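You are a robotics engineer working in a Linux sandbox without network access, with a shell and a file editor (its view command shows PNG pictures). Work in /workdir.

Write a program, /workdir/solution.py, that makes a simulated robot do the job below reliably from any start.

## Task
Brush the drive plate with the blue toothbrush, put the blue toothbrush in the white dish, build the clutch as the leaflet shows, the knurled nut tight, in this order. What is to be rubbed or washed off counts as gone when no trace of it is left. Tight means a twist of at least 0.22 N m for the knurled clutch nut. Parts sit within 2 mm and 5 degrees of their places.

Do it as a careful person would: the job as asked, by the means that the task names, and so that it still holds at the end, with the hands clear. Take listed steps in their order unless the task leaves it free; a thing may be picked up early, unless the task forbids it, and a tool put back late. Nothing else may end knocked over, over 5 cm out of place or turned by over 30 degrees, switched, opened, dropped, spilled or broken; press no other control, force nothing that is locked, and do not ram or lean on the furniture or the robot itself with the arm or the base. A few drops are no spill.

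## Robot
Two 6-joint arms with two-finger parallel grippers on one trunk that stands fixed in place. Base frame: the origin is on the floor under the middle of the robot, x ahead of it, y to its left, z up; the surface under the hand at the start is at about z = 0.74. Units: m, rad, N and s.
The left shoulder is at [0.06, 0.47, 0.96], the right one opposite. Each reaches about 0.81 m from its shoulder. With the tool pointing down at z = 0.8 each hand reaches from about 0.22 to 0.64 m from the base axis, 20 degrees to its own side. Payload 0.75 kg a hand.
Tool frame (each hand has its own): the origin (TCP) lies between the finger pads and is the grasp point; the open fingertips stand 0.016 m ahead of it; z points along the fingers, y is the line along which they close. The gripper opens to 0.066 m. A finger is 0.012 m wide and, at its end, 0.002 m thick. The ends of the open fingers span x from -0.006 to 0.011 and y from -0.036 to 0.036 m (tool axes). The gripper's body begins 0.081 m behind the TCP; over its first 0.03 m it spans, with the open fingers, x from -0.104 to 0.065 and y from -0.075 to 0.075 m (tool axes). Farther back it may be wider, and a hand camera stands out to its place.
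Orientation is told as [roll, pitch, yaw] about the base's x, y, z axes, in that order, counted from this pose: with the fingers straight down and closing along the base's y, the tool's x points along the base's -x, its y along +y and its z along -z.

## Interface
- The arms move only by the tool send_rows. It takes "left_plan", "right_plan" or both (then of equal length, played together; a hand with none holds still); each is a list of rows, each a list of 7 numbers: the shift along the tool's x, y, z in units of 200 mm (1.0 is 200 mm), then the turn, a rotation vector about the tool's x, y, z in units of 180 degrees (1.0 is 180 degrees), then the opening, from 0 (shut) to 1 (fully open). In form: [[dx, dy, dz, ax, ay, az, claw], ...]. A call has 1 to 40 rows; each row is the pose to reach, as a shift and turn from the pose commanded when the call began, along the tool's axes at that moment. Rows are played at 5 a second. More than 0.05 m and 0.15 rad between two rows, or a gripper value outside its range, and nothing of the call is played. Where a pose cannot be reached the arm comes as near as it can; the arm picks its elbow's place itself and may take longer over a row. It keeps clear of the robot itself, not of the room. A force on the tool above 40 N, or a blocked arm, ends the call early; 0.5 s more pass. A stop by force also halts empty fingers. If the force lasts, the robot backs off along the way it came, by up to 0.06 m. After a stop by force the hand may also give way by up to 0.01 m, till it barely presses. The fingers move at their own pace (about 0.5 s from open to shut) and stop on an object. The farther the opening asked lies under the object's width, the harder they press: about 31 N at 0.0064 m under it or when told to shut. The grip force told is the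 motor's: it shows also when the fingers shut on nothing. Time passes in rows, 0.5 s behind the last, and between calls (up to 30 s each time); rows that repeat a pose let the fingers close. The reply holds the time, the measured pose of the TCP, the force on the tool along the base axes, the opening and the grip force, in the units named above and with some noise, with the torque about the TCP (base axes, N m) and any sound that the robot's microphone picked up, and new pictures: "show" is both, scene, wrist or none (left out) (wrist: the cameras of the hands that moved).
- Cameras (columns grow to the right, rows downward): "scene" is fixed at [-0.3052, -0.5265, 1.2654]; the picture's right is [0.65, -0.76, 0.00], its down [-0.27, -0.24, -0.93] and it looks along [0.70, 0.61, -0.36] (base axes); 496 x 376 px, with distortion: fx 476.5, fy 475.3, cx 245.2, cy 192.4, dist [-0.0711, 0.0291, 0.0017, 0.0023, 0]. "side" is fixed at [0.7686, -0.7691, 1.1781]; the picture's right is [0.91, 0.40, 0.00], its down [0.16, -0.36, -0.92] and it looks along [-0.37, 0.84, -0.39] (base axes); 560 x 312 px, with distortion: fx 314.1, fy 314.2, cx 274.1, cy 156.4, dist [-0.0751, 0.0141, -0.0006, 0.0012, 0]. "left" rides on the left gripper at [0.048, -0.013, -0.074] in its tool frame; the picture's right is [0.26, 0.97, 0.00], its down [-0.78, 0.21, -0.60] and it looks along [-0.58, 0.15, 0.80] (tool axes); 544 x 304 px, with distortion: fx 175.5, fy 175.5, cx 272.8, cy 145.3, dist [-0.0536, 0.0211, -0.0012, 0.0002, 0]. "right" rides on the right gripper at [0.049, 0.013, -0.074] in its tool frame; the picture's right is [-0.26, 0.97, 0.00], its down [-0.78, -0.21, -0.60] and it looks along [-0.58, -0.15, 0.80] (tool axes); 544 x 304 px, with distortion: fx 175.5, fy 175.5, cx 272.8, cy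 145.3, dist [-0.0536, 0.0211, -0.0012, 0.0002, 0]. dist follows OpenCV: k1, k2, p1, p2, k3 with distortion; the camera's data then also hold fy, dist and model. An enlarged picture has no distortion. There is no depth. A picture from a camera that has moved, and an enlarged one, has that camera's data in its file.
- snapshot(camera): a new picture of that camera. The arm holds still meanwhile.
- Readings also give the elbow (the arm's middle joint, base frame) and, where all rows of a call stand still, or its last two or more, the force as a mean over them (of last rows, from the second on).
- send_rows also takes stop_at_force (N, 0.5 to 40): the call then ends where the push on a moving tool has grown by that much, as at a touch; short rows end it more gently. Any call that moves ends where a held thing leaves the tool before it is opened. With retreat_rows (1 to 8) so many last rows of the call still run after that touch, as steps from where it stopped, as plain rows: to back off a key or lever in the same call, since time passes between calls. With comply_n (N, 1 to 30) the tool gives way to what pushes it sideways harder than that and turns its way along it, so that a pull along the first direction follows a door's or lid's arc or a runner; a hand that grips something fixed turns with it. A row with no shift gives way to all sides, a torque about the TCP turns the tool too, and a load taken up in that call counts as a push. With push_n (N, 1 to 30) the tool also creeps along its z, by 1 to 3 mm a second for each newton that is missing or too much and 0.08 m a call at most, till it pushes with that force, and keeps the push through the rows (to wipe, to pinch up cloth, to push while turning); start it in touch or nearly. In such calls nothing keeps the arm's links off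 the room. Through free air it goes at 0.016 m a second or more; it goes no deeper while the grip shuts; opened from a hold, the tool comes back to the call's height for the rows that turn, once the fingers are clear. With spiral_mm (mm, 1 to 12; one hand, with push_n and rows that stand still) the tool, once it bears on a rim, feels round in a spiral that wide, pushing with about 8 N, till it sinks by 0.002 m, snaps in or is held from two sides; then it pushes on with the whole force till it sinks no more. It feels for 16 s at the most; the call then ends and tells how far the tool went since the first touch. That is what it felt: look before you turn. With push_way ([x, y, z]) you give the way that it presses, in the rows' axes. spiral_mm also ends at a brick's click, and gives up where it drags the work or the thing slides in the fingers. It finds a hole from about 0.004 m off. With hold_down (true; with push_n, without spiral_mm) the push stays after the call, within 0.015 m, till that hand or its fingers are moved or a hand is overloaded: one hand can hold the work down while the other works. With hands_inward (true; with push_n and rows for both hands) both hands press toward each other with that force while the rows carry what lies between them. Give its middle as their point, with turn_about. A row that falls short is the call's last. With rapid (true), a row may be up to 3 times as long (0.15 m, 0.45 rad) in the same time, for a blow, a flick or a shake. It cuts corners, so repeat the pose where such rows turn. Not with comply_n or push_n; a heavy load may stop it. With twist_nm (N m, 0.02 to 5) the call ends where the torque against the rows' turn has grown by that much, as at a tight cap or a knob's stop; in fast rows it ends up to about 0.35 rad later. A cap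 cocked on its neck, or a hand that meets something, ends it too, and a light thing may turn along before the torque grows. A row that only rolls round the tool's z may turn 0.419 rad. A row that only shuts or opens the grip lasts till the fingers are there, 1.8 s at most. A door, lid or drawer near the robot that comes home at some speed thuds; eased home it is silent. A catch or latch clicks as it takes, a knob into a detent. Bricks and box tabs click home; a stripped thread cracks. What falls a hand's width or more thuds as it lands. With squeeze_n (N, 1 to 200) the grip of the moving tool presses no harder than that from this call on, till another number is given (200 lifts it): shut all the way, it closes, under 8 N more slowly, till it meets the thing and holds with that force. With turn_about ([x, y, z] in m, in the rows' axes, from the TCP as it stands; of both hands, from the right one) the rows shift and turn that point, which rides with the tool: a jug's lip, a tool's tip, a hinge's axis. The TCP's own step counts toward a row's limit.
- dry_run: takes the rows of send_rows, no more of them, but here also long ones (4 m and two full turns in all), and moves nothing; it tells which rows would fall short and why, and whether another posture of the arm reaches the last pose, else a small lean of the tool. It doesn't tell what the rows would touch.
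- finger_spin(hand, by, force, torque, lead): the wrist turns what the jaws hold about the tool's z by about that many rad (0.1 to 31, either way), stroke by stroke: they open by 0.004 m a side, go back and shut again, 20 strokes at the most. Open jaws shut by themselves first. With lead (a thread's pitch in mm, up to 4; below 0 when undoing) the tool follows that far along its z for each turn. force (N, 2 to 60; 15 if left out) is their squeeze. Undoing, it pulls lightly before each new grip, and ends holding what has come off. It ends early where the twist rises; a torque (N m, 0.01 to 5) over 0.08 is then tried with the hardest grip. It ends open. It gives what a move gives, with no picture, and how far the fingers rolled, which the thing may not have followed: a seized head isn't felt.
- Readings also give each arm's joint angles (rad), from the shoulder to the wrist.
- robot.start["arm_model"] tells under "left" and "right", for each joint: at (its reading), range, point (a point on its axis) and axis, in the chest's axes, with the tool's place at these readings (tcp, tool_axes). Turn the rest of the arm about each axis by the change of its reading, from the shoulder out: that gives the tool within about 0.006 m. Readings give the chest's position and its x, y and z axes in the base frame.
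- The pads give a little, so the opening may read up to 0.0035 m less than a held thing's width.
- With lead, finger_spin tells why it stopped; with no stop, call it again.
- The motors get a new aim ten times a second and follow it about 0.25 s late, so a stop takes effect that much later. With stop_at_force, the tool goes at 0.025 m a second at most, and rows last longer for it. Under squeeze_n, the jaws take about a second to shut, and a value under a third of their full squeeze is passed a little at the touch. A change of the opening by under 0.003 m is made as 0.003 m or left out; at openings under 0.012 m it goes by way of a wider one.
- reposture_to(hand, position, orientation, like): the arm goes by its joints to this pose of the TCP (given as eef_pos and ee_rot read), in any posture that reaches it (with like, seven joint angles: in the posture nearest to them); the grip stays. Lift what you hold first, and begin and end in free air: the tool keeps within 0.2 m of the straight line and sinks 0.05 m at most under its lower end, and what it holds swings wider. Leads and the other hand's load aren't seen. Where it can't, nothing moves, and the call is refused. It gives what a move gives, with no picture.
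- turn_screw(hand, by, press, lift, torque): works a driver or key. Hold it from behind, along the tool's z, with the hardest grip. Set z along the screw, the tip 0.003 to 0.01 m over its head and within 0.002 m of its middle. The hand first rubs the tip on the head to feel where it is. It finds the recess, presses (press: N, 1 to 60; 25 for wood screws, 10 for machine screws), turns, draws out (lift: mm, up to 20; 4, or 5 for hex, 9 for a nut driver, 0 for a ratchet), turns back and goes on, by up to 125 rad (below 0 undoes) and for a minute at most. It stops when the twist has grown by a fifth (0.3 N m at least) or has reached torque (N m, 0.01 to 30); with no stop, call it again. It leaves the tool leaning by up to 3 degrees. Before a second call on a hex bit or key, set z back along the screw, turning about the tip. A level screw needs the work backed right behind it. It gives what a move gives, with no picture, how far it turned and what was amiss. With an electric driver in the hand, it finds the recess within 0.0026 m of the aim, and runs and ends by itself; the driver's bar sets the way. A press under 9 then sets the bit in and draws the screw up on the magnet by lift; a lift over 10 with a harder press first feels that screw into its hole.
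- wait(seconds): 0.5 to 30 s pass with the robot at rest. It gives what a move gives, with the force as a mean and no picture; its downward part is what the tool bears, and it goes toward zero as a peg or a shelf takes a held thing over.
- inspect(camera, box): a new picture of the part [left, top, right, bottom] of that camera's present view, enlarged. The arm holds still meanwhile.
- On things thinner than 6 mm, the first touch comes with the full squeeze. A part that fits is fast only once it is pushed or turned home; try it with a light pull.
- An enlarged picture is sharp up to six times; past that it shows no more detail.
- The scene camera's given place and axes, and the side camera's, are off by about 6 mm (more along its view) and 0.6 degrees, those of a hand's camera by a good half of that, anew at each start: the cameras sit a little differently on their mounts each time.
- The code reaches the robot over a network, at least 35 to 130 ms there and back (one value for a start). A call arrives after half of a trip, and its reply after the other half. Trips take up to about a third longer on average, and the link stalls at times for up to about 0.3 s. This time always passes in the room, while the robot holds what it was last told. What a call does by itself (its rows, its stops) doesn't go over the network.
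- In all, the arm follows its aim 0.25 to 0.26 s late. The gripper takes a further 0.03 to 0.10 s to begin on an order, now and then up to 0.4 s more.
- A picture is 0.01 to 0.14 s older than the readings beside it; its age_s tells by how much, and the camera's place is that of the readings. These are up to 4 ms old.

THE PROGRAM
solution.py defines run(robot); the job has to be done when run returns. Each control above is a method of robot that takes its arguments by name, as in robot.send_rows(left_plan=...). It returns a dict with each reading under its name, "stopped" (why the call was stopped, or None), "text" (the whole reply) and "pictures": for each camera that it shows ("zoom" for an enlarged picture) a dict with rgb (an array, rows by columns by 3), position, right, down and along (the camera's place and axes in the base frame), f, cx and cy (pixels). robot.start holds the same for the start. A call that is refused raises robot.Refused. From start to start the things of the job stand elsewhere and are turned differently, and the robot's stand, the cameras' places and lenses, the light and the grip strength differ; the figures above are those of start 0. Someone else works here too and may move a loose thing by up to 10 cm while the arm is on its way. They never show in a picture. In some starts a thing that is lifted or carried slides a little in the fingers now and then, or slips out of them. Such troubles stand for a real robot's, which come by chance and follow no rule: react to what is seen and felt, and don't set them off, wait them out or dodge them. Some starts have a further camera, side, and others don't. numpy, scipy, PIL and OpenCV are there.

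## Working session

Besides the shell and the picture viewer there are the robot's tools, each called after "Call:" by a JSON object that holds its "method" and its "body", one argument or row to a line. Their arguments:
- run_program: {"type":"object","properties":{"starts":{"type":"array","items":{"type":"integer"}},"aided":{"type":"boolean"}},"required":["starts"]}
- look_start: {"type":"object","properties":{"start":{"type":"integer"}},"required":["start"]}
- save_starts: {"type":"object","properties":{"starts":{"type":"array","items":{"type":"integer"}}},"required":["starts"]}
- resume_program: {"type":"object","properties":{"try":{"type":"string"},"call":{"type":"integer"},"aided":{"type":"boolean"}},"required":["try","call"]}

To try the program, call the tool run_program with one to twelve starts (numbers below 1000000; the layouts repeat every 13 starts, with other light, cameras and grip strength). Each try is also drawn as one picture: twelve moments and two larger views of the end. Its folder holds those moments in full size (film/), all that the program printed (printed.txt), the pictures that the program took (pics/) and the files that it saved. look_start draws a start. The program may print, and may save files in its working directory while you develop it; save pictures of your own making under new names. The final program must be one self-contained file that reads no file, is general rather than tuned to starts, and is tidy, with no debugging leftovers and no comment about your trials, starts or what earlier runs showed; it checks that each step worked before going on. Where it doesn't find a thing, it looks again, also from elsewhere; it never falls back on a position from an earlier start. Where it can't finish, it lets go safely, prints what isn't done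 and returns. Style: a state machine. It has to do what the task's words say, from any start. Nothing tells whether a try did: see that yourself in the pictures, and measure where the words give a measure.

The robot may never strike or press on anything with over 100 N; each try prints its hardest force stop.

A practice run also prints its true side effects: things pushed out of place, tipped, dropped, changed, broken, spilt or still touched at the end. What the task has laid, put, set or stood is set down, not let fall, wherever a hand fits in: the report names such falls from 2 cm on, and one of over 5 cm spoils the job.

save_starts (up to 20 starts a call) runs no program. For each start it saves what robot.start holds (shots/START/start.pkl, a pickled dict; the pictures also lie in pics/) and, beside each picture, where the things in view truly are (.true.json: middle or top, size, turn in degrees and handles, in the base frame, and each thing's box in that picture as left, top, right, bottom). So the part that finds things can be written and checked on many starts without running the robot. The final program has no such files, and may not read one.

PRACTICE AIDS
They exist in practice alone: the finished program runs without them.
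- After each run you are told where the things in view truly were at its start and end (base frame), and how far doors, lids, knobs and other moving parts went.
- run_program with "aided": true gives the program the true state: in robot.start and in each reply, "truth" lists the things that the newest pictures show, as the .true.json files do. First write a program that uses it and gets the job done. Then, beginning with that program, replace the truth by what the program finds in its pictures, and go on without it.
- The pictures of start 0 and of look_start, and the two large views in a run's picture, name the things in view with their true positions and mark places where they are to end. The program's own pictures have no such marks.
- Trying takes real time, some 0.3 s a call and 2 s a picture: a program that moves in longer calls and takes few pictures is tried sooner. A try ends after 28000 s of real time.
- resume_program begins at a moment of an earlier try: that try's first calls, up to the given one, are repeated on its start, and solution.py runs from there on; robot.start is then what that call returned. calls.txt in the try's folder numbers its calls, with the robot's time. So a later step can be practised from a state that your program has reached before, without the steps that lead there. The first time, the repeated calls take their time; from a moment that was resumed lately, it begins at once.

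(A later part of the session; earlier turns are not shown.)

```bash
cd /workdir && cat src/m_job.py
```

```text
# ----------------------------------------------------------------------------- the job

RUBBING = 0.55              # the way that the bristles go on each eighth of the plate
# Heights on the jig.
HUB_TOP, PLATE_TOP, SHAFT_TOP, STUD_TOP = 55 * MM, 86.6 * MM, 88.5 * MM, 102.5 * MM
NUT_ON, NUT_HOME, PITCH = 97.5 * MM, 90 * MM, 1.25 * MM
# The parts in the leaflet's order, with the heights of their undersides.
STEPS = ([(FRICTION, 45.8 * MM), (STEEL, 49.8 * MM), (FRICTION, 51.8 * MM), (PLATE, 52.4 * MM)]
         + [(SPRING, 55.4 * MM)] * 7 + [(COVER, 77.6 * MM), (NUT, NUT_ON)])
# The rims that a part has to pass on its way down, and the play that it has there.
GATES = {PLATE: [(STUD_TOP, 2 * MM), (SHAFT_TOP, 1.2 * MM)], COVER: [(PLATE_TOP, 1.2 * MM)],
         NUT: [(STUD_TOP, 1 * MM)]}


class Job(Team):
    """The state machine. Each state is a method that returns the next one. After a mishap the
    job takes up again at its phase: the state that decides what the present task still needs."""

    PATIENCE = 30               # states that may pass without progress

    def __init__(self, robot):
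        super().__init__(robot)
        self.phase, self.tries = self.calibrate_left, 0
        self.shots = []
        self.stained = list(spokes(8, FIRST_SECTOR + np.pi / 8))    # where the plate is still to be brushed
        self.rounds = 0
        self.cleared = False        # no part lies too close to the jig
        self.seating = None         # the part that was let go on the jig, and its place there
        self.misfits = 0            # times that the part in the hand was offered to its place
        self.turned = 0.0
        self.undone = ["brush the drive plate", "put the toothbrush in the dish", "build the clutch",
                       "tighten the nut"]

    def run(self):
        state = self.phase
        while state:
            self.tries += 1
            if self.tries > self.PATIENCE:
                state = self.begin(self.give_up) if self.phase not in (self.give_up, self.finish) else None
            try:
                state = state and state()
            except Exception as trouble:
                print(f"Trouble: {trouble}.")
                self.note(trouble)
                state = self.recover
        print("Not done: " + "; ".join(self.undone) + "." if self.undone else "The job is done.")

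    def note(self, trouble):
        pass

    def begin(self, phase, done=None):
        """Go on to a phase, having made progress."""
        self.phase, self.tries = phase, 0
        if done:
            self.undone.remove(done)
        return phase

    def recover(self):
        """Draw the hand that was at work straight up and clear."""
        hand = self.out
        hand.ease()
        if not hand.held and hand.claw == 0:
            hand.grip(hand.width + 12 * MM)
        lift = max(20 * MM, self.world.lift(move(hand.tool, hand.bulk())))
        if hand.tool[2, 3] < TABLE + 0.16:
            hand.need(hand.slide(hand.raised(hand.tool, lift), 6 * MM))
        if hand.held:
            hand.check_hold(3)
        return self.phase

    def give_up(self):
        """Put down what is still held."""
        for hand in self.hands:
            if hand.held and self.tries < 8:
                self.lay_brush() if hand.held.kind is BRUSH else self.put_down(hand)
            elif hand.held:
                self.use(hand).slide(shifted(hand.tool, UP * (TABLE - hand.tool[2, 3])), 4 * MM, stop_at_force=10)
                hand.release(hand.width + 10 * MM, 50 * MM)
        return self.begin(self.finish)

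    def finish(self):
        self.out.park()

    # -- getting to know the arms and the table

    def first_scan(self, hand):
        self.scan(hand, SCANS[hand.name][:1])
        hand.learn_mount()
        self.shots = [shot for shot in self.shots if shot[0] is not hand] + self.scan(hand)

    def calibrate_left(self):
        self.world.things.clear()
        self.first_scan(self.left)
        jigs = Chart(self.shots, STOCK[JIG][0]).things(JIG, self.world)
        if not (jigs and self.left.calibrate(jigs[0], 0.23)):
            raise Mishap("the jig is not to be seen")
        self.world.add(jigs[0])
        self.take_stock(self.shots)
        return self.begin(self.calibrate_right)

    def calibrate_right(self):
        """The left hand sees the plate before and after the right one, in case it is moved meanwhile."""
        plate = self.find(self.left, self.loose(PLATE)[0])
        before = plate.T
        self.first_scan(self.right)
        calibrated = self.right.calibrate(plate, 0.17)
        by_right, plate.T = plate.T, before
        if not (calibrated and self.use(self.left).recognise(plate) and length(plate.T[:2, 3] - before[:2, 3]) < 4 * MM):
            raise Mishap("the drive plate is not where it was")
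        self.align(plate.T[:3, 3], by_right[:3, 3])
        return self.begin(self.survey)

    def survey(self):
        """Enter all things anew, now that the pictures fit together, and look again for those missing."""
        self.world.things = self.world.all(JIG) + self.world.all(PLATE)
        if not self.take_stock(self.shots):
            self.take_stock([shot for hand in self.hands for shot in self.scan(hand, shift=(-0.06, 0.1))])
        return self.begin(self.brush)

    # -- brushing

    def brush(self):
        hand = self.right
        if self.left.held:
            self.put_down(self.left)
        if hand.held and hand.held.kind is not BRUSH:
            self.put_down(hand)
        if not hand.held:
            return self.take_brush
        return self.rub if self.stained else self.inspect_plate

    def take_brush(self):
        hand, plate = self.right, self.loose(PLATE)[0]
        if self.phase == self.brush and self.brushing_cost(plate) > 2.5:
            return self.stage_plate
        brush = self.find(hand, self.loose(BRUSH)[0])
        if brush.level is not None and not self.world.all(BRUSH_REST):
            self.world.add(Thing(BRUSH_REST, brush.T @ flat(-21 * MM, 0, 0)))
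        costs = {grip: self.planner.taking(hand, brush, grip) + min(9, self.planner.rubbing(hand, plate, grip.T))
                 for grip in grips_for(brush)}
        if min(costs.values()) == np.inf:
            raise Mishap("the toothbrush is out of reach")
        self.take(hand, brush, min(costs, key=costs.get))
        return self.phase

    def brushing_cost(self, plate):
        brush = Thing(BRUSH, np.eye(4))
        return min(self.planner.rubbing(self.right, plate, grip.T) for grip in grips_for(brush))

    def stage_plate(self):
        """Bring the plate to where the right hand reaches all round it."""
        self.shift(self.loose(PLATE)[0], self.right, self.brushing_cost)
        return self.brush

    def rub(self):
        """Rub one part of the plate, going down until the bristles drag. The plate creeps under
        them, so it is looked at anew each time."""
        hand = self.right
        plate = self.find(hand, self.loose(PLATE)[0])
        self.use(hand).check_hold(2)
        slid = step_of(inv(hand.hold.T) @ hand.grasp)
        if length(slid[:3]) > 10 * MM or length(slid[3:]) > 18 * DEG:
            self.lay_brush()
            return self.brush
        T, half = self.planner.stroke(hand, plate, self.stained[0])
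        if T is None:
            return self.stage_plate
        toe = move(inv(hand.grasp), BRUSH_TOE)
        reach = length((move(T, toe) - hand.chain.shoulder)[:2])
        hand.travel(shifted(T, UP * 14 * MM))
        hand.need(hand.poise(shifted(T, UP * 4 * MM), toe, 1.2 * MM))
        height, lag, rubbed = 2.4 * MM, 0.0, 0.0
        while rubbed < RUBBING:
            bears = lag > 4 * MM
            height -= 0.8 * MM * (not bears)
            if height < -10 * MM:
                raise Mishap("the bristles do not bear on the drive plate")
            middle, swing = hand.joints_for(shifted(T, UP * height)), 0.8 * half + np.clip(lag, 0, 6 * MM)
            sides = (0, -1, -1, 0, 1, 1) * (3 if bears else 1)
            hand.need(hand.send([middle + np.eye(6)[0] * side * swing / reach for side in sides]))
            lag = (hand.goal[0] - hand.q[0]) * reach
            rubbed += 12 * max(swing - lag, 4 * MM) * (bears and lag > 3 * MM)
            hand.note("rub", height, lag)
        hand.need(hand.slide(hand.raised(hand.tool, 40 * MM), 8 * MM))
        self.stained.pop(0)
        return self.begin(self.brush)

    def inspect_plate(self):
        """Look at the plate from several sides for brown that is left."""
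        hand = self.right
        plate, tints = self.find(hand, self.loose(PLATE)[0]), []
        for aside, lean in ((0, 0.6), (-0.9, 0.4), (0.9, 0.3), (0, 0)):
            if self.use(hand).view(plate.middle, 0.19, aside, lean):
                view = hand.picture(plate.points, 25 * MM)
                if hand.sight(plate, 3 * MM, 3 * DEG, view):
                    tints.append(browning(view, inv(hand.camera(view)) @ plate.T))
                    hand.note("tint", tints[-1] / 10)
            if len(tints) > 1 and np.isfinite(tints).any(0).all():
                break
        if not tints:
            raise Mishap("the drive plate is not to be seen")
        brown = np.any(np.nan_to_num(tints) > CLEAN, 0).reshape(8, 2).any(1)
        self.rounds += 1
        if brown.any() and self.rounds < 4:
            self.stained = list(spokes(8, FIRST_SECTOR + np.pi / 8)[brown])
            return self.begin(self.brush)
        return self.begin(self.stow, None if brown.any() else "brush the drive plate")

    def lay_brush(self):
        """Lay the toothbrush in the dish, its bristles first."""
        hand, brush = self.right, self.right.held
        dish = self.find(hand, self.loose(DISH)[0])
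        lying = pose(BRUSH_TOE, rot([0, -3 * DEG, 0])) @ pose(-BRUSH_TOE)
        places = [flat(*dish.T[:2, 3], TABLE, yaw_of(dish.T) + turn + askew * DEG) @ lying
                  for turn in (0, np.pi) for askew in (0, -8, 8)]
        place = self.planner.place_for(self.use(hand), places, 25 * MM)
        if place is None:
            raise Mishap("the dish is out of reach")
        hand.set_down(place)
        brush.T, brush.level = place, None

    def stow(self):
        """Put the toothbrush in the dish, and see that it lies there."""
        if self.right.held:
            self.lay_brush()
        brush, dish = self.find(self.right, self.loose(BRUSH)[0]), self.find(self.right, self.loose(DISH)[0])
        if np.all(np.abs(move(inv(dish.T), brush.points)[:, :2]) < np.array([118, 48]) * MM):
            return self.begin(self.build, "put the toothbrush in the dish")
        return self.take_brush

    # -- building

    @property
    def step(self):
        return STEPS[sum(thing.fitted for thing in self.world.things)]

    def places(self):
        """The poses in which the next part may be put on the jig, and how high over them it clears the stud."""
        (kind, height), jig = self.step, self.world.one(JIG).T
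        if kind is SPRING:
            standing = [spring.T[:3, 3] for spring in self.world.all(SPRING) if spring.fitted]
            return [flat(*hole[:2], jig[2, 3] + height, yaw) for hole in move(self.world.one(PLATE).T, HOLES)
                    for yaw in HEADINGS if all(length(hole - other) > 15 * MM for other in standing)], 18 * MM
        yaws = spokes(round(2 * np.pi / kind.shape.period), KEY) if kind.shape.period else HEADINGS
        height = HUB_TOP + 2 * MM if kind in DISCS else height
        return [jig @ flat(0, 0, height, yaw) for yaw in yaws], STUD_TOP + 8 * MM - height

    def build(self):
        if self.right.held:
            self.put_down(self.right)
        if self.left.held:
            return self.fit_part
        return self.check_seat if self.seating else self.take_part if self.cleared else self.clear_jig

    def clear_jig(self):
        """Move away the parts that the growing clutch would shut in."""
        hand, jig = self.left, self.world.one(JIG)
        for part in self.world.all(NUT) + self.world.all(COVER) + self.world.all(SPRING):
            if (self.tries < 12 and not part.staged and length(part.middle - jig.middle) < 0.17
                    and self.planner.taking_later(hand, part) > AWKWARD / 2):
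                self.shift(part, hand, lambda part: self.planner.taking_later(hand, part))
                return self.build
        self.cleared = True
        return self.begin(self.build)

    def take_part(self):
        """Take the next part, the farthest first. What the left hand cannot use as it lies is moved first."""
        hand, (places, rise) = self.left, self.places()
        part = max(self.loose(self.step[0]),
                   key=lambda part: (part.level is None) + length(part.middle - hand.chain.shoulder))
        limit = np.inf if part.staged else AWKWARD
        if self.planner.best(hand, part, places, rise)[2] < limit or part.kind is PLATE:
            part = self.find(hand, part)
        grip, _, cost = self.planner.best(hand, part, places, rise)
        if cost < limit:
            self.take(hand, part, grip)
        else:
            self.shift(part, hand, lambda part: self.planner.best(hand, part, places, rise)[2])
        self.misfits = 0
        return self.build

    def fit_part(self):
        hand, (kind, height), (places, rise) = self.use(self.left), self.step, self.places()
        part, place = hand.held, self.planner.place_for(hand, places, rise)
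        self.misfits += 1
        if place is None or self.misfits > 3:
            self.put_down(hand)
            part.known = False
            return self.build
        hand.travel(shifted(place, UP * rise) @ hand.grasp)
        hand.check_hold(2)
        fit = self.fit_disc if kind in DISCS else self.fit_spring if kind is SPRING else self.fit_on_shaft
        self.seating = part, fit(place, height)
        hand.release(hand.width + (6 if kind in DISCS else 9) * MM, 57 * MM if kind in DISCS else 38 * MM)
        return self.check_seat

    def line_up(self, base, place, rim):
        """Hold the part just over the rim that it has to pass, and see both from there.
        `place` gives the part's pose at a height, from the pose of its base."""
        hand = self.left
        hand.need(hand.poise(place(rim + 4 * MM) @ hand.grasp, inv(hand.grasp)[:3, 3]))
        hand.check_hold(1)
        hand.sight(base, 0.7 * MM, 0.4 * DEG)
        hand.need(hand.poise(place(rim + 4 * MM) @ hand.grasp, inv(hand.grasp)[:3, 3]))

    def fit_disc(self, place, height):
        """The inner finger stops on the hub, so the disc goes on with its far side low and drops the rest."""
        hand, jig = self.left, self.world.one(JIG)
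        yaw = yaw_of(inv(jig.T) @ place)

        def dipped(lift):
            tips = move(hand.grasp, finger_points(hand.width)[:16])
            near = unit(np.r_[tips.mean(0)[:2], 0])
            inner = (tips @ near).min()
            top = HUB_TOP + max(0.0, 0.6 * MM - tips[:, 2].min())
            dip = np.clip((top - height - 0.8 * MM) / (inner + 50 * MM), 0, 5 * DEG)
            tilted = pose(UP * (top - dip * inner + lift), rot(np.cross(near, UP) * dip))
            return jig.T @ flat(0, 0, 0, yaw) @ tilted

        hand.need(hand.slide(dipped(18 * MM) @ hand.grasp, 8 * MM))
        self.line_up(jig, dipped, 4 * MM)
        bias = np.zeros(3)
        for attempt in range(8):
            hand.need(hand.stroke(shifted(dipped(-0.5 * MM), bias) @ hand.grasp, 10 * MM))
            miss = hand.held_miss(dipped(0))
            hand.note("disc", miss, yaw_of(inv(dipped(0)) @ hand.tool @ inv(hand.grasp)), dipped(0))
            if length(miss[:2]) < (0.5 + 0.05 * attempt) * MM and miss[2] < (1.2 + 0.1 * attempt) * MM:
                break
            bias[:2] -= 0.5 * miss[:2]
        return jig.T @ flat(0, 0, height, yaw)

    def fit_spring(self, place, height):
        hand, plate = self.left, self.world.one(PLATE)
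        hole = (inv(plate.T) @ place)[:3, 3] * [1, 1, 0]

        def at(z):
            return flat(*move(plate.T, hole + UP * z), yaw_of(place))

        self.line_up(plate, at, FACE)
        if not hand.enter(at(FACE - 0.35 * MM), 4.5 * MM, 0.9 * MM):
            raise Mishap("the spring does not go into its hole")
        hand.settle(at(2 * MM))
        return at(3 * MM)

    def fit_on_shaft(self, place, height):
        hand, jig, kind = self.left, self.world.one(JIG), self.left.held.kind
        yaw, top = yaw_of(inv(jig.T) @ place), GATES[kind][0][0]

        def at(z, twist=0):
            return jig.T @ flat(0, 0, z, yaw + twist * DEG)

        hand.need(hand.slide(at(top + 10 * MM) @ hand.grasp, 6 * MM))
        self.line_up(jig, at, top)
        if not all(hand.enter(at(rim), 5.5 * MM, play) for rim, play in GATES[kind]):
            raise Mishap(f"the {kind.name} does not go onto the shaft")
        twists = (0, 3, -3, 6, -6) if kind is PLATE else (0,)
        if not any(hand.settle(at(height, twist)) < 2.5 * MM for twist in twists):
            raise Mishap(f"the {kind.name} does not go home")
        return at(height)

    def sits(self, part, seat):
        """Whether a part is seen at its seat, from where the hand is or else from two more sides.
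        If not, it is left at the pose in which it was seen last."""
        hand, seen = self.use(self.left), seat
        for side, doubt in ((None, 0.7 * MM), ((0, 0.1), 1 * MM), ((0.9, 0.4), 4 * MM)):
            part.T, part.level = seat, None
            if (not side or hand.view(part.middle, 0.12 + 0.8 * part.kind.radius, *side)) and hand.sight(
                    part, doubt, 3 * DEG):
                seen, off = part.T, inv(seat) @ part.T
                if length(off[:2, 3]) < 2 * MM and abs(off[2, 3]) + 0.5 * part.kind.radius * tilt_of(off) < 2.3 * MM:
                    return True
        part.T = seen
        return False

    def check_seat(self):
        part, seat = self.seating
        sits, self.seating = self.sits(part, seat), None
        if not sits:
            raise Mishap(f"the {part.kind.name} does not sit in its place")
        part.T, part.level, part.fitted = flat(*part.T[:2, 3], seat[2, 3], yaw_of(part.T)), seat[2, 3], True
        if part.kind is NUT:
            return self.begin(self.tighten, "build the clutch")
        return self.begin(self.build)

    # -- tightening

    def tighten(self):
        """Turn the nut stroke by stroke, until it has twice in a row withstood the wrist."""
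        hand, jig, nut = self.use(self.left), self.world.one(JIG), self.world.one(NUT)
        travel = 2 * np.pi * (NUT_ON - NUT_HOME) / PITCH

        def at(yaw, lift=0.0):
            height = max(NUT_HOME, NUT_ON - PITCH * (self.turned + first - yaw) / (2 * np.pi))
            return flat(*move(jig.T, UP * (height + lift)), yaw) @ grasp

        grasp, first, last = self.planner.turns(hand, nut)
        hand.claw = NUT_OPENING / OPENING
        hand.travel(at(first, 30 * MM))
        hand.sight(jig, 0.7 * MM, 0.4 * DEG)
        hand.need(hand.poise(at(first, 6 * MM)))
        stops = 0
        while stops < 2:
            if length(hand.miss(at(first, 0.5 * MM))) > 1.5 * MM:
                hand.need(hand.poise(at(first, 0.5 * MM), within=1.2 * MM))
            hand.ease()
            hand.grip(0)
            if abs(hand.width - 2 * NUT.radius + 1.5 * MM) > 3.5 * MM:
                raise Mishap("the fingers missed the knurled nut")
            slow = stops > 0 or self.turned > travel + 1.5
            yaws = np.arange(first, max(last, first - 1) if slow else last, -0.03 if slow else -0.13)[1:]
            twist = 0.36 if slow and self.turned < travel + 4 else 0.26
            arrived = hand.send([hand.joints_for(at(yaw, -0.6 * MM)) for yaw in yaws], twist_nm=twist)
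            hand.need(arrived or hand.says("the torque grew"))
            stroke = (first - yaw_of(hand.tool @ inv(grasp)) + 0.5) % (2 * np.pi) - 0.5
            hand.note("turn", stroke / DEG / 1e3, self.turned / DEG / 1e3, twist, hand.miss(at(first - stroke)), hand.torque)
            self.turned += max(0.0, stroke)
            stops = 0 if arrived or self.turned < travel - 2 else stops + 1
            hand.grip(NUT_OPENING, 3)
            if stops < 2:
                back = np.linspace(first - stroke, first + 0.03, 2 + int(abs(stroke) / 0.35))[1:]
                lift = PITCH * (first - back) / (2 * np.pi) * (self.turned < travel)
                hand.need(hand.send([hand.joints_for(at(yaw, z + 0.5 * MM)) for yaw, z in zip(back, lift)]
                                    + [hand.joints_for(at(first, 0.5 * MM))] * 2, rapid=True))
            self.tries += 0.25
            if self.tries > self.PATIENCE:
                raise Mishap("the knurled nut does not come tight")
        hand.release(NUT_OPENING, 38 * MM)
        if not self.sits(nut, jig.T @ flat(0, 0, NUT_HOME)):
            self.turned = travel - 2 * np.pi * max(0.0, nut.T[2, 3] - jig.T[2, 3] - NUT_HOME) / PITCH
            raise Mishap("the knurled nut is not down on the cover")
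        return self.begin(self.finish, "tighten the nut")


def run(robot):
    Job(robot).run()
```

```bash
cd /workdir && cat exp/dev3.py mk.py lg.sh r4.py
```

```text
import re, pickle, time, builtins, traceback, sys
np.set_printoptions(precision=2,suppress=True,linewidth=170)
_out=open('out.txt','w')
def print(*a,**k): builtins.print(*a,**k,file=_out,flush=True)
NAMES={FRICTION:'friction disc',STEEL:'steel disc',PLATE:'drive plate',COVER:'spring cover',NUT:'knurled clutch nut',SPRING:'clutch spring',BRUSH:'blue toothbrush',BRUSH_REST:'brush rest',DISH:'brush dish'}
def truth(reply,name):
    t=reply.get('truth',[]); t=t if isinstance(t,list) else t['things']
    return [x for x in t if x['name']==name]
def mm(T): return np.r_[T[:3,3]*1e3,rotvec(T)/DEG]
def desc(arm,T): return 't%2.0f h%4.0f s%.3f'%(tilt_of(T)/DEG,wrap(np.arctan2(-T[0,1],T[1,1])-arm.bearing(T[:3,3]))/DEG,arm.chain.stretch(inv(arm.base)@T))
LOG=[]; MOVES=[]; BaseHand=Hand
class Spy:
    """keeps the truth of the last picture"""
    def __init__(s,r): s.r=r; s.start=r.start; s.last={}; s.Refused=r.Refused
    def inspect(s,**k): s.last=s.r.inspect(**k); return s.last
    def __getattr__(s,n): return getattr(s.r,n)
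class Hand(BaseHand):
    def read(self,reply):
        super().read(reply)
        odd=[l for l in reply.get('text','').split('\n') if l and not re.fullmatch(r'stops so far: \d+(, the hardest at \d+ N)?',l) and not l.startswith(('time','left_','right_','chest','left joints','right joints'))]
        if odd and reply is not self.robot.start: print('   TEXT',' | '.join(odd)[:200])
    def send(s,route,learn=None,**o):
        lag=s.lag.copy(); ok=super().send(route,learn,**o); MOVES.append(dict(hand=s.name,route=np.array(route),q=s.q,side=s.side.copy(),lag=lag,learn=learn,ok=ok,held=s.held and s.held.kind.name,force=s.force,aim=s.aim,t=s.reply['time'],by=sys._getframe(2).f_code.co_name)); return ok
    def keep(s,tag,v,items=(),**more):
        im=v.rgb[:,:,::-1].copy()
        for sh,T,col in items:
            _,px,_,w,_=v.outline(sh,T)
            for u in px[w>0][::2]: cv2.circle(im,tuple(np.round(u*16).astype(int)),10,col,-1,cv2.LINE_AA,4)
        cv2.imwrite('d%03d_%s.jpg'%(len(LOG),tag.replace(' ','')),im)
        LOG.append(dict(tag=tag,hand=s.name,rgb=v.rgb,f=v.f,c=v.centre,told=v.told,q=v.q,width=s.width,M=s.mount,cam=s.camera(v),Ts=[i[1] for i in items],free=np.packbits(v.free),truth=s.robot.last.get('truth'),**more))
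    def true(s,kind,T):
        ts=truth(s.robot.last,NAMES.get(kind,'-')); c=move(T,UP*kind.height/2)
        if not ts: return ''
        t=min(ts,key=lambda t:length(np.array(t.get('centre',t.get('top')))-c)); p=np.array(t.get('centre',t.get('top')))
        return 'T(%d,%d,%d) d%s y%d/%d t%s'%(*np.round((p-UP*TABLE)*1e3),np.round((c-p)*1e3).astype(int),t['yaw'],round(yaw_of(T)/DEG),t.get('tilt'))
    def note(s,what,*a):
        if what in('sight','hold'):
            v,kind,fit,T,*w=a; s.keep(what+'_'+kind.name,v,[(kind.shape,fit.T,(0,255,255))],prior=T,by=sys._getframe(2).f_code.co_name,share=fit.share)
            print('  %d %s %s %.2f %.2f %d'%(len(LOG)-1,what,kind.name,fit.score,fit.share,fit.count),np.round(mm(inv(T)@s.camera(v)@fit.T),1),'w%.1f wide %.2f'%(s.width*1e3,w[0].share) if what=='hold' else '',s.true(kind,s.camera(v)@fit.T))
        elif what=='disc': print('  disc',a[0]*1e3,'yaw %.1f dip %.1f'%(a[1]/DEG,tilt_of(a[2])/DEG),s.force)
        elif what=='rub': print(' %.1f/%.1f'%(a[0]*1e3,a[1]*1e3),end='')
        elif what=='tint': print('  tint',' '.join('%3.0f'%(x*1e3) for x in a[0]))
        else: print('  '+what,*[np.round(np.array(x)*1e3,1) for x in a],s.force,'w%.1f'%(s.width*1e3))
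    def take(s,thing,grip):
        print('  grip',s.name,desc(s,thing.T@grip.T),'w%.0f'%(grip.width*1e3),'flush'*grip.flush); super().take(thing,grip)
class Dev(Job):
    def note(s,trouble):
        if not isinstance(trouble,Mishap): print(traceback.format_exc())
    def scan(s,hand,*a,**k):
        shots=super().scan(hand,*a,**k)
        for _,v in shots: hand.keep('survey',v)
        return shots
    def take_stock(s,shots):
        r=super().take_stock(shots); print('  stock',r,' '.join('%s(%d,%d)'%(t.kind.name[:6],*(t.T[:2,3]*1e3)) for t in s.world.things)); return r
def _traced(name):
    f=getattr(Job,name)
    def g(s,*a):
        print('\n=='[name not in('rub','inspect_plate'):],name,'t=%.0f'%max(h.reply['time'] for h in s.hands),'cpu %.0f'%time.process_time(),s.step[0].name if name in('take_part','fit_part') else ''); return f(s,*a)
    setattr(Dev,name,g)
for _n in 'clear_jig recover give_up finish calibrate_left calibrate_right survey take_brush stage_plate rub inspect_plate stow take_part fit_part check_seat tighten shift search put_down'.split(): _traced(_n)
_best=Planner.best
def _b(s,*a):
    r=_best(s,*a)
    if sys._getframe(1).f_code.co_name=='take_part': print('  cost %.1f'%r[2],end='')
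    return r
Planner.best=_b
_stroke,_turns,_place=Planner.stroke,Planner.turns,Planner.place_for
def _s(s,hand,plate,angle):
    T,half=_stroke(s,hand,plate,angle)
    if T is not None: p=move(inv(plate.T)@T@inv(hand.grasp),BRUSH_TOE); print('  stroke want %.0f at %.0f r%.0f half %.0f'%(wrap(angle)/DEG,np.arctan2(p[1],p[0])/DEG,length(p[:2])*1e3,half*1e3),desc(hand,T))
    return T,half
def _t(s,hand,nut):
    g,a,b=_turns(s,hand,nut); print('  turns tilt %.0f range %.0f'%(tilt_of(g)/DEG,(a-b)/DEG)); return g,a,b
def _p(s,hand,places,rise):
    p=_place(s,hand,places,rise); print('  place',p is not None and desc(hand,p@hand.grasp)); return p
Planner.stroke,Planner.turns,Planner.place_for=_s,_t,_p
def run(robot):
    j=Dev(Spy(robot))
    try: j.run()
    except BaseException: print(traceback.format_exc())
    finally: pickle.dump(dict(log=LOG,moves=MOVES,errors={a.name:a.errors for a in j.hands},start=robot.start),open('log.pkl','wb'))
"""mk.py exp/x.py : solution.py = src modules + that file"""
import sys,glob
mods=sorted(glob.glob('/workdir/src/[a-z]_*.py'))
open('/workdir/solution.py','w').write(''.join(open(f).read() for f in mods+sys.argv[1:]))
# lg.sh RUN_START [awk filter]
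cut -c1-${W:-170} runs/$1/out.txt | sed -E "s/ *TEXT stops so far: [0-9]+$//" | grep -v '^$' | sed -E 's/ +/ /g; s/\[ /[/g; s/\[0\. 0\. 0\.\] //g; s/-0\. /0 /g; s/([^0-9])0\./\1./g'
from r3 import *
def fit_fingers(v,shape,T):
    starts=[v.match(shape,shifted(T,UP*d),.14*v.f,blur=1.5) for d in np.arange(-21,22,3)*MM]
    found=max(starts,key=lambda s:s[0])[1]
    return refine(shape,pose(found[:3,3],T[:3,:3]),[(v,np.eye(4),[])],scatter(8*MM,.01),10,T)
for run in ('024_start105','024_start104','024_start109','024_start111'):
  for name,(h,vs) in finger_pics(run).items():
    for v,w in vs:
        fit=fit_fingers(v,finger_shape(w,h.mount),inv(h.mount)); print(run,name,'%.2f'%fit.share,step_of(inv(h.told_mount)@inv(fit.T))*np.r_[[1e3]*3,[1/DEG]*3])
E=[]
for f in sorted(glob.glob('shots/*/start.pkl')):
    r=R(); r.start=pickle.load(open(f,'rb'))
    for name in('left','right'):
        h=Hand(r,name,World()); p=dict(r.start['pictures'][name]); K=np.array([[p['f'],0,p['cx']],[0,p['fy'],p['cy']],[0,0,1]]); K2=np.array([[300,0,272],[0,300,120],[0,0,1.]])
        p['rgb']=cv2.remap(p['rgb'],*cv2.initUndistortRectifyMap(K,np.array(p['dist'],float),None,K2,(544,304),cv2.CV_32FC1),cv2.INTER_CUBIC); p.update(f=300,cx=272,cy=120)
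        fit=fit_fingers(View(p),finger_shape(h.width,h.mount),inv(h.mount)); E.append(np.r_[fit.share,step_of(inv(h.told_mount)@inv(fit.T))[:3]*1e3])
E=np.array(E); print(len(E),np.sort(E[:,0])[:12]); G=E[E[:,0]>.75]; print(G.mean(0),G.std(0),G.min(0),G.max(0))
```

```bash
cd /workdir && sh lg.sh 024_start104 | head -120; nproc; free -g
```

```text
== calibrate_left t=0 cpu 0 
 10 sight jig .36 .94 339 [-4. .9 -3.1 2.5 -1.4 -.5] 
 11 sight jig .39 .84 294 [-.4 1.6 .3 .2 .4 .2] 
 12 sight jig .46 .75 261 [.2 -1.3 -1. -.3 . -.1] 
 13 sight jig .35 .78 257 [.3 . -.4 0 .3 -.1] 
 14 sight jig .43 .87 294 [.3 -.1 .2 .1 -.2 .1] 
 stock True jig(516,213) leafle(717,253) dish(514,-233) toothb(420,-95) disc r(501,585) fricti(501,585) disc r(622,373) fricti(622,373) disc r(595,25) steel (595,25) spr
== calibrate_right t=98 cpu 8 
 15 sight drive plate .37 .82 270 [. 5. -.9 .4 .2 91.1] T(376,10,17) d[-5 -3 -1] y92/91 t0
 23 sight drive plate .30 .89 307 [3. -10.4 -1.3 -1.7 1.3 2.7] T(376,10,17) d[4 1 -1] y92/94 t0
 24 sight drive plate .41 .81 259 [-.3 -.7 -.2 -.7 .2 -.2] T(376,10,17) d[-4 6 0] y92/93 t0
 25 sight drive plate .43 .83 284 [.4 .9 -.1 .1 . -.1] T(376,10,17) d[-6 6 0] y92/91 t0
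 26 sight drive plate .39 .79 243 [-.6 -.7 .5 -.2 -.3 . ] T(376,10,17) d[-5 6 1] y92/92 t0
 27 sight drive plate .42 .79 254 [-.5 .6 -.2 0 .1 0 ] T(376,10,17) d[-6 5 0] y92/92 t0
 28 sight drive plate .43 .82 276 [0 .2 -.3 .4 -.1 0 ] T(376,10,17) d[-5 -3 0] y92/91 t0
== survey t=212 cpu 11 
 stock True jig(519,219) drive (376,11) leafle(720,259) dish(519,-232) toothb(429,-89) disc r(498,591) fricti(498,591) disc r(622,382) fricti(622,382) disc r(603,31) ste
== take_brush t=212 cpu 16 
 29 sight toothbrush .47 .98 136 [-3. -.9 .6 . 0 .9] T(425,-91,15) d[1 1 -1] y-1/-1 t177
 grip right t25 h -42 s.520 w12 
 30 sight toothbrush .58 .96 52 [-1.8 1.2 .7 .1 -.2 . ] T(425,-91,15) d[-1 2 -1] y-1/-1 t177
 take [-1.4 -.2 -.2] [-4.6 -4.8 1.7] w31.8
 closed [1.4 2.2 .2] [2.1 1.1 -.2] w11.5
 31 hold toothbrush .54 .85 39 [1.6 -.1 -.2 -.3 -.8 .2] w11.5 wide .81 T(426,-92,44) d[-2 2 0] y-1/-1 t178
== rub t=259 cpu 17 
 32 sight drive plate .39 .69 159 [.2 -.9 -.1 -.3 .1 -.8] T(376,10,17) d[2 1 0] y92/91 t0
 33 hold toothbrush .57 .98 45 [-.9 -1. .2 -.3 .2 .1] w11.5 wide .96 T(410,-90,101) d[-1 -2 1] y56/56 t153
 stroke want 18 at 18 r42 half 13 t13 h -61 s.576
 1.6/9.0 1.6/-.3 .8/9.6 .8/-.2 -.0/3.8 -.8/11.7 -.8/6.0 -.8/4.6 -.8/5.2 -.8/9.2 -.8/12.8 -.8/1.8 -1.6/9.6 -1.6/13.5
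== rub t=324 cpu 17 
 34 sight drive plate .39 .75 174 [1.7 2.4 .1 -.1 -.6 1.8] T(373,12,17) d[1 1 0] y94/93 t0
 35 hold toothbrush .36 .30 15 [.3 5.8 .6 -.2 .8 -9.7] w11.1 wide .90 T(405,-93,83) d[-3 8 18] y56/46 t167
 stroke want 64 at 63 r42 half 13 t 8 h -40 s.542
 1.6/8.4 1.6/12.7 1.6/13.9 1.6/15.4 1.6/12.2 1.6/14.0 1.6/12.4 1.6/13.9 1.6/14.0 1.6/12.9 1.6/12.5 1.6/11.9 1.6/12.3
== rub t=389 cpu 18 
 36 sight drive plate .30 .80 196 [-6.7 -7.4 -.3 0 -.4 1.5] T(381,6,17) d[1 0 0] y95/95 t0
 37 hold toothbrush .40 .29 15 [1.9 2.5 -1.1 -.2 -.5 -5.1] w10.7 wide .88 T(402,-91,74) d[-3 3 14] y57/50 t174
 stroke want 108 at 108 r38 half 20 t 5 h 1 s.523
 1.6/-1.1 .8/-1.7 -.0/-1.7 -.8/-1.2 -1.6/-2.3 -2.4/-.2 -3.2/-3.7 -4.0/-.9 -4.8/-2.4 -5.6/-.3 -6.4/2.5 -7.2/7.5 -7.2/4.7 -7.2/6.8 -7.2/8.5 -7.2/9.8
== rub t=441 cpu 19 
 38 sight drive plate .20 .33 76 [-15.8 3.4 -3.6 .9 1.9 20.3] T(380,-15,17) d[0 6 -3] y70/115 t0
== search t=446 cpu 20 
 40 sight drive plate .34 .75 163 [-14.9 .4 -.3 .3 -.2 69.2] T(380,-15,17) d[1 1 0] y70/69 t0
 41 hold toothbrush .50 .85 41 [-1.6 -.8 -1. -.1 -.2 0 ] w10.7 wide .87 T(416,-122,73) d[-2 0 11] y54/51 t175
 stroke want 154 at 154 r38 half 20 t 5 h -19 s.501
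 1.6/.1 .8/.0 -.0/1.3 -.8/.5 -1.6/-1.6 -2.4/-1.0 -3.2/1.6 -4.0/-.5 -4.8/.5 -5.6/9.1 -5.6/7.4 -5.6/5.8 -5.6/6.0
== rub t=510 cpu 22 
 42 sight drive plate .22 .73 148 [-5.5 17.9 .5 -.1 -.1 -12.9] T(361,-13,17) d[2 0 1] y57/56 t0
 43 hold toothbrush .52 .83 40 [-1.8 -1.3 -.2 -.2 -.1 -.1] w10.7 wide .81 T(404,-123,71) d[-2 0 11] y55/53 t175
 stroke want -162 at -170 r38 half 20 t 5 h -39 s.494
 1.6/.3 .8/-2.2 -.0/-1.8 -.8/-1.8 -1.6/-.9 -2.4/.7 -3.2/.5 -4.0/-1.4 -4.8/-.8 -5.6/-.8 -6.4/5.3 -6.4/1.4 -7.2/5.7 -7.2/7.9 -7.2/5.6 -7.2/4.3
== rub t=568 cpu 23 
 44 sight drive plate .18 .28 60 [-10.7 12.1 4.9 1.4 .8 6.5] T(341,-11,17) d[6 -4 5] y61/63 t0
== search t=572 cpu 23 
 46 sight drive plate .54 .81 192 [-.9 -1. .1 .2 -.1 60. ] T(341,-11,17) d[2 0 0] y61/60 t0
 47 hold toothbrush .43 .35 18 [-.3 3.4 .8 -.2 .2 -5.1] w10.7 wide .92 T(374,-117,58) d[-6 2 28] y59/51 t174
 48 sight dish .53 1.00 54 [.1 -2.2 .3 . 0 -1.1] T(516,-233,4) d[4 -1 6] y-61/29 tNone
 place t13 h -3 s.548
 49 hold toothbrush .54 .85 40 [-.2 -1.6 1. -.1 .3 .5] w10.7 wide .85 T(525,-230,25) d[-4 -1 9] y23/21 t165
 set [-.6 -1.2 -.9] [-1. -1.3 2.7] w10.7
== take_brush t=607 cpu 25 
 50 sight toothbrush .58 .97 127 [-2.6 -3.4 4.3 -.2 -2.9 2.1] T(522,-236,8) d[-4 -2 5] y24/23 t176
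 grip right t24 h -3 s.505 w12 
 51 sight toothbrush .50 1.00 55 [1.5 1.4 -1.9 .5 .6 .1] T(522,-236,8) d[-3 0 3] y24/23 t176
 take [-.8 -.7 -.9] [-1.7 -.6 1. ] w31.4
 take [.1 .9 .3] [-.4 -.9 1.7] w31.4
 closed [.6 .1 .3] [-2.7 -1.8 -.1] w10.7
 52 hold toothbrush .63 .96 45 [-.8 -.3 -1.4 -.2 .1 .2] w10.7 wide 1.00 T(521,-238,37) d[-3 0 1] y24/23 t177
== rub t=627 cpu 26 
 53 sight drive plate .55 .82 198 [0 .5 -.1 .1 -.1 . ] T(341,-11,17) d[1 0 0] y61/60 t0
 54 hold toothbrush .61 .98 46 [.2 -1. -1. -.1 -.8 0 ] w10.7 wide .98 T(378,-115,91) d[-1 -2 1] y59/58 t160
== stage_plate t=632 cpu 27 
== shift t=632 cpu 27 
 55 sight drive plate .58 .85 281 [.5 0 -.1 .4 -.2 .8] T(341,-11,17) d[2 0 0] y61/61 t0
 grip left t 0 h 0 s.560 w28 
 56 sight drive plate .60 .83 256 [-.1 .2 -.2 .2 -.3 . ] T(341,-11,17) d[1 0 0] y61/61 t0
 take [.7 .3 .9] [-.2 -.1 1.4] w45.9
 take [0 1.8 -1.8] [-1.6 3.1 2.1] w45.9
 take [-.5 .2 -2.5] [-.2 -.4 .6] w45.9
 take [1. -1. 2.2] [-.2 -1.7 2.6] w45.9
 take [-1.9 -.7 -.3] [.8 -2.3 1.5] w45.9
 closed [-1.3 .8 -.4] [-.1 .1 -1.7] w30.3
 57 hold drive plate .57 .75 165 [.9 .1 .1 -.1 -.4 .6] w30.3 wide .75 T(339,-6,37) d[1 0 0] y61/61 t1
 58 hold drive plate .59 .76 169 [.4 .6 -.4 . -.1 .2] w30.3 wide .77 T(318,12,34) d[1 1 0] y60/60 t0
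 set [1. .1 .2] [.5 -1.6 .8] w30.3
== rub t=701 cpu 32 
 59 sight drive plate .51 .79 191 [.6 .8 -.1 .2 -.1 -.7] T(319,10,17) d[2 1 0] y60/59 t0
 60 hold toothbrush .55 1.00 47 [-.1 -1. -.5 -.2 0 -.2] w10.7 wide 1.00 T(358,-89,91) d[-2 -2 1] y61/61 t160
 stroke want -116 at -116 r42 half 16 t 5 h -0 s.504
 1.6/7.1 1.6/8.8 1.6/5.2 1.6/4.9 1.6/6.0
== rub t=754 cpu 33 
 61 sight drive plate .34 .75 175 [-1.9 7.7 . .1 -.1 2.6] T(312,13,17) d[1 0 0] y63/62 t0
 62 hold toothbrush .31 .24 12 [2.1 7. -.8 -.1 -.8 -11.3] w10.7 wide .90 T(357,-92,75) d[-5 6 11] y62/50 t170
 stroke want -71 at -72 r42 half 13 t 3 h 21 s.549
 1.6/.3 .8/2.0 -.0/7.4 -.0/3.3 -.8/.3 -1.6/-1.4 -2.4/10.4 -2.4/5.2 -2.4/1.9 -3.2/.5 -4.0/-1.3 -4.8/2.1 -5.6/13.9 -5.6/12.5 -5.6/5.0 -5.6/2.6 -6.4/4.2 -6.4/13.4 -6.
== rub t=824 cpu 34 
 63 sight drive plate .50 .84 201 [-.7 -1.3 -.2 .2 -.1 -6. ] T(313,11,17) d[1 1 0] y57/56 t0
 64 hold toothbrush .49 .90 45 [0 -1.1 -2.8 -.1 -2. 0 ] w10.7 wide .90 T(352,-90,69) d[-2 -1 9] y63/61 t177
 stroke want -26 at -26 r42 half 20 t 1 h 61 s.581
 1.6/-2.6 .8/-3.8 -.0/-1.3 -.8/-2.6 -1.6/12.4 -1.6/.7 -2.4/-3.5 -3.2/-2.0 -4.0/.9 -4.8/1.6 -5.6/10.6 -5.6/1.3 -6.4/.5 -7.2/2.7 -8.0/2.8 -8.8/18.1 -8.8/2.4 -9.6/7.6 
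== inspect_plate t=896 cpu 35 
 65 sight drive plate .44 .81 184 [-.3 -4.7 -.1 .2 0 -6.7] T(316,9,17) d[2 0 0] y50/49 t0
 66 sight drive plate .54 .72 167 [-.1 . .6 .2 .1 .1] T(316,9,17) d[2 0 1] y50/49 t0
 tint 12 nan nan 11 10 9 8 8 7 5 5 8 10 12 12 12
 67 sight drive plate .51 .71 174 [-.7 .2 -.4 -.1 0 -.1] T(316,9,17) d[1 -1 0] y50/49 t0
 tint nan nan 14 13 nan 11 nan 10 9 10 12 13 13 13 13 13
 68 sight drive plate .62 .82 245 [.8 .1 .5 -.1 .2 .1] T(316,9,17) d[2 0 1] y50/49 t0
 tint 1 -0 2 1 1 1 1 -1 -2 -3 -3 -4 -4 -1 1 0
== stow t=916 cpu 36 
 69 sight dish .57 1.00 55 [.1 0 .2 . 0 -.1] T(516,-233,4) d[4 -1 6] y-61/29 tNone
 place t15 h 3 s.540
 70 hold toothbrush .50 .88 42 [-4.1 -.7 -.5 -.2 -.4 -.1] w10.7 wide .89 T(521,-233,24) d[-5 -1 9] y31/29 t166
 set [-2. -1.2 -.9] [-1.8 -.5 2.4] w10.7
 71 sight toothbrush .49 .99 132 [-3.5 -2.3 3.5 -.3 -2.7 1.4] T(521,-236,8) d[-4 -2 4] y31/30 t176
 72 sight dish .63 1.00 109 [-3.4 2.1 -.1 . 0 -.1] T(516,-233,4) d[0 -1 6] y-61/29 tNone
== clear_jig t=937 cpu 37 
== take_part t=937 cpu 38 friction disc
 cost .1 73 sight friction disc .45 .97 257 [.8 -1.1 1.1 -.5 -.2 -3.2] T(624,383,16) d[-1 -1 1] y-93/-3 t0
 74 sight disc rest .32 .72 51 [-21.9 1.3 0 0 . -3.1] 
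 cost .1 grip left t10 h 10 s.543 w24 
2
               total        used        free      shared  buff/cache   available
Mem:               3           0           3           0           0           3
Swap:              0           0           0
```

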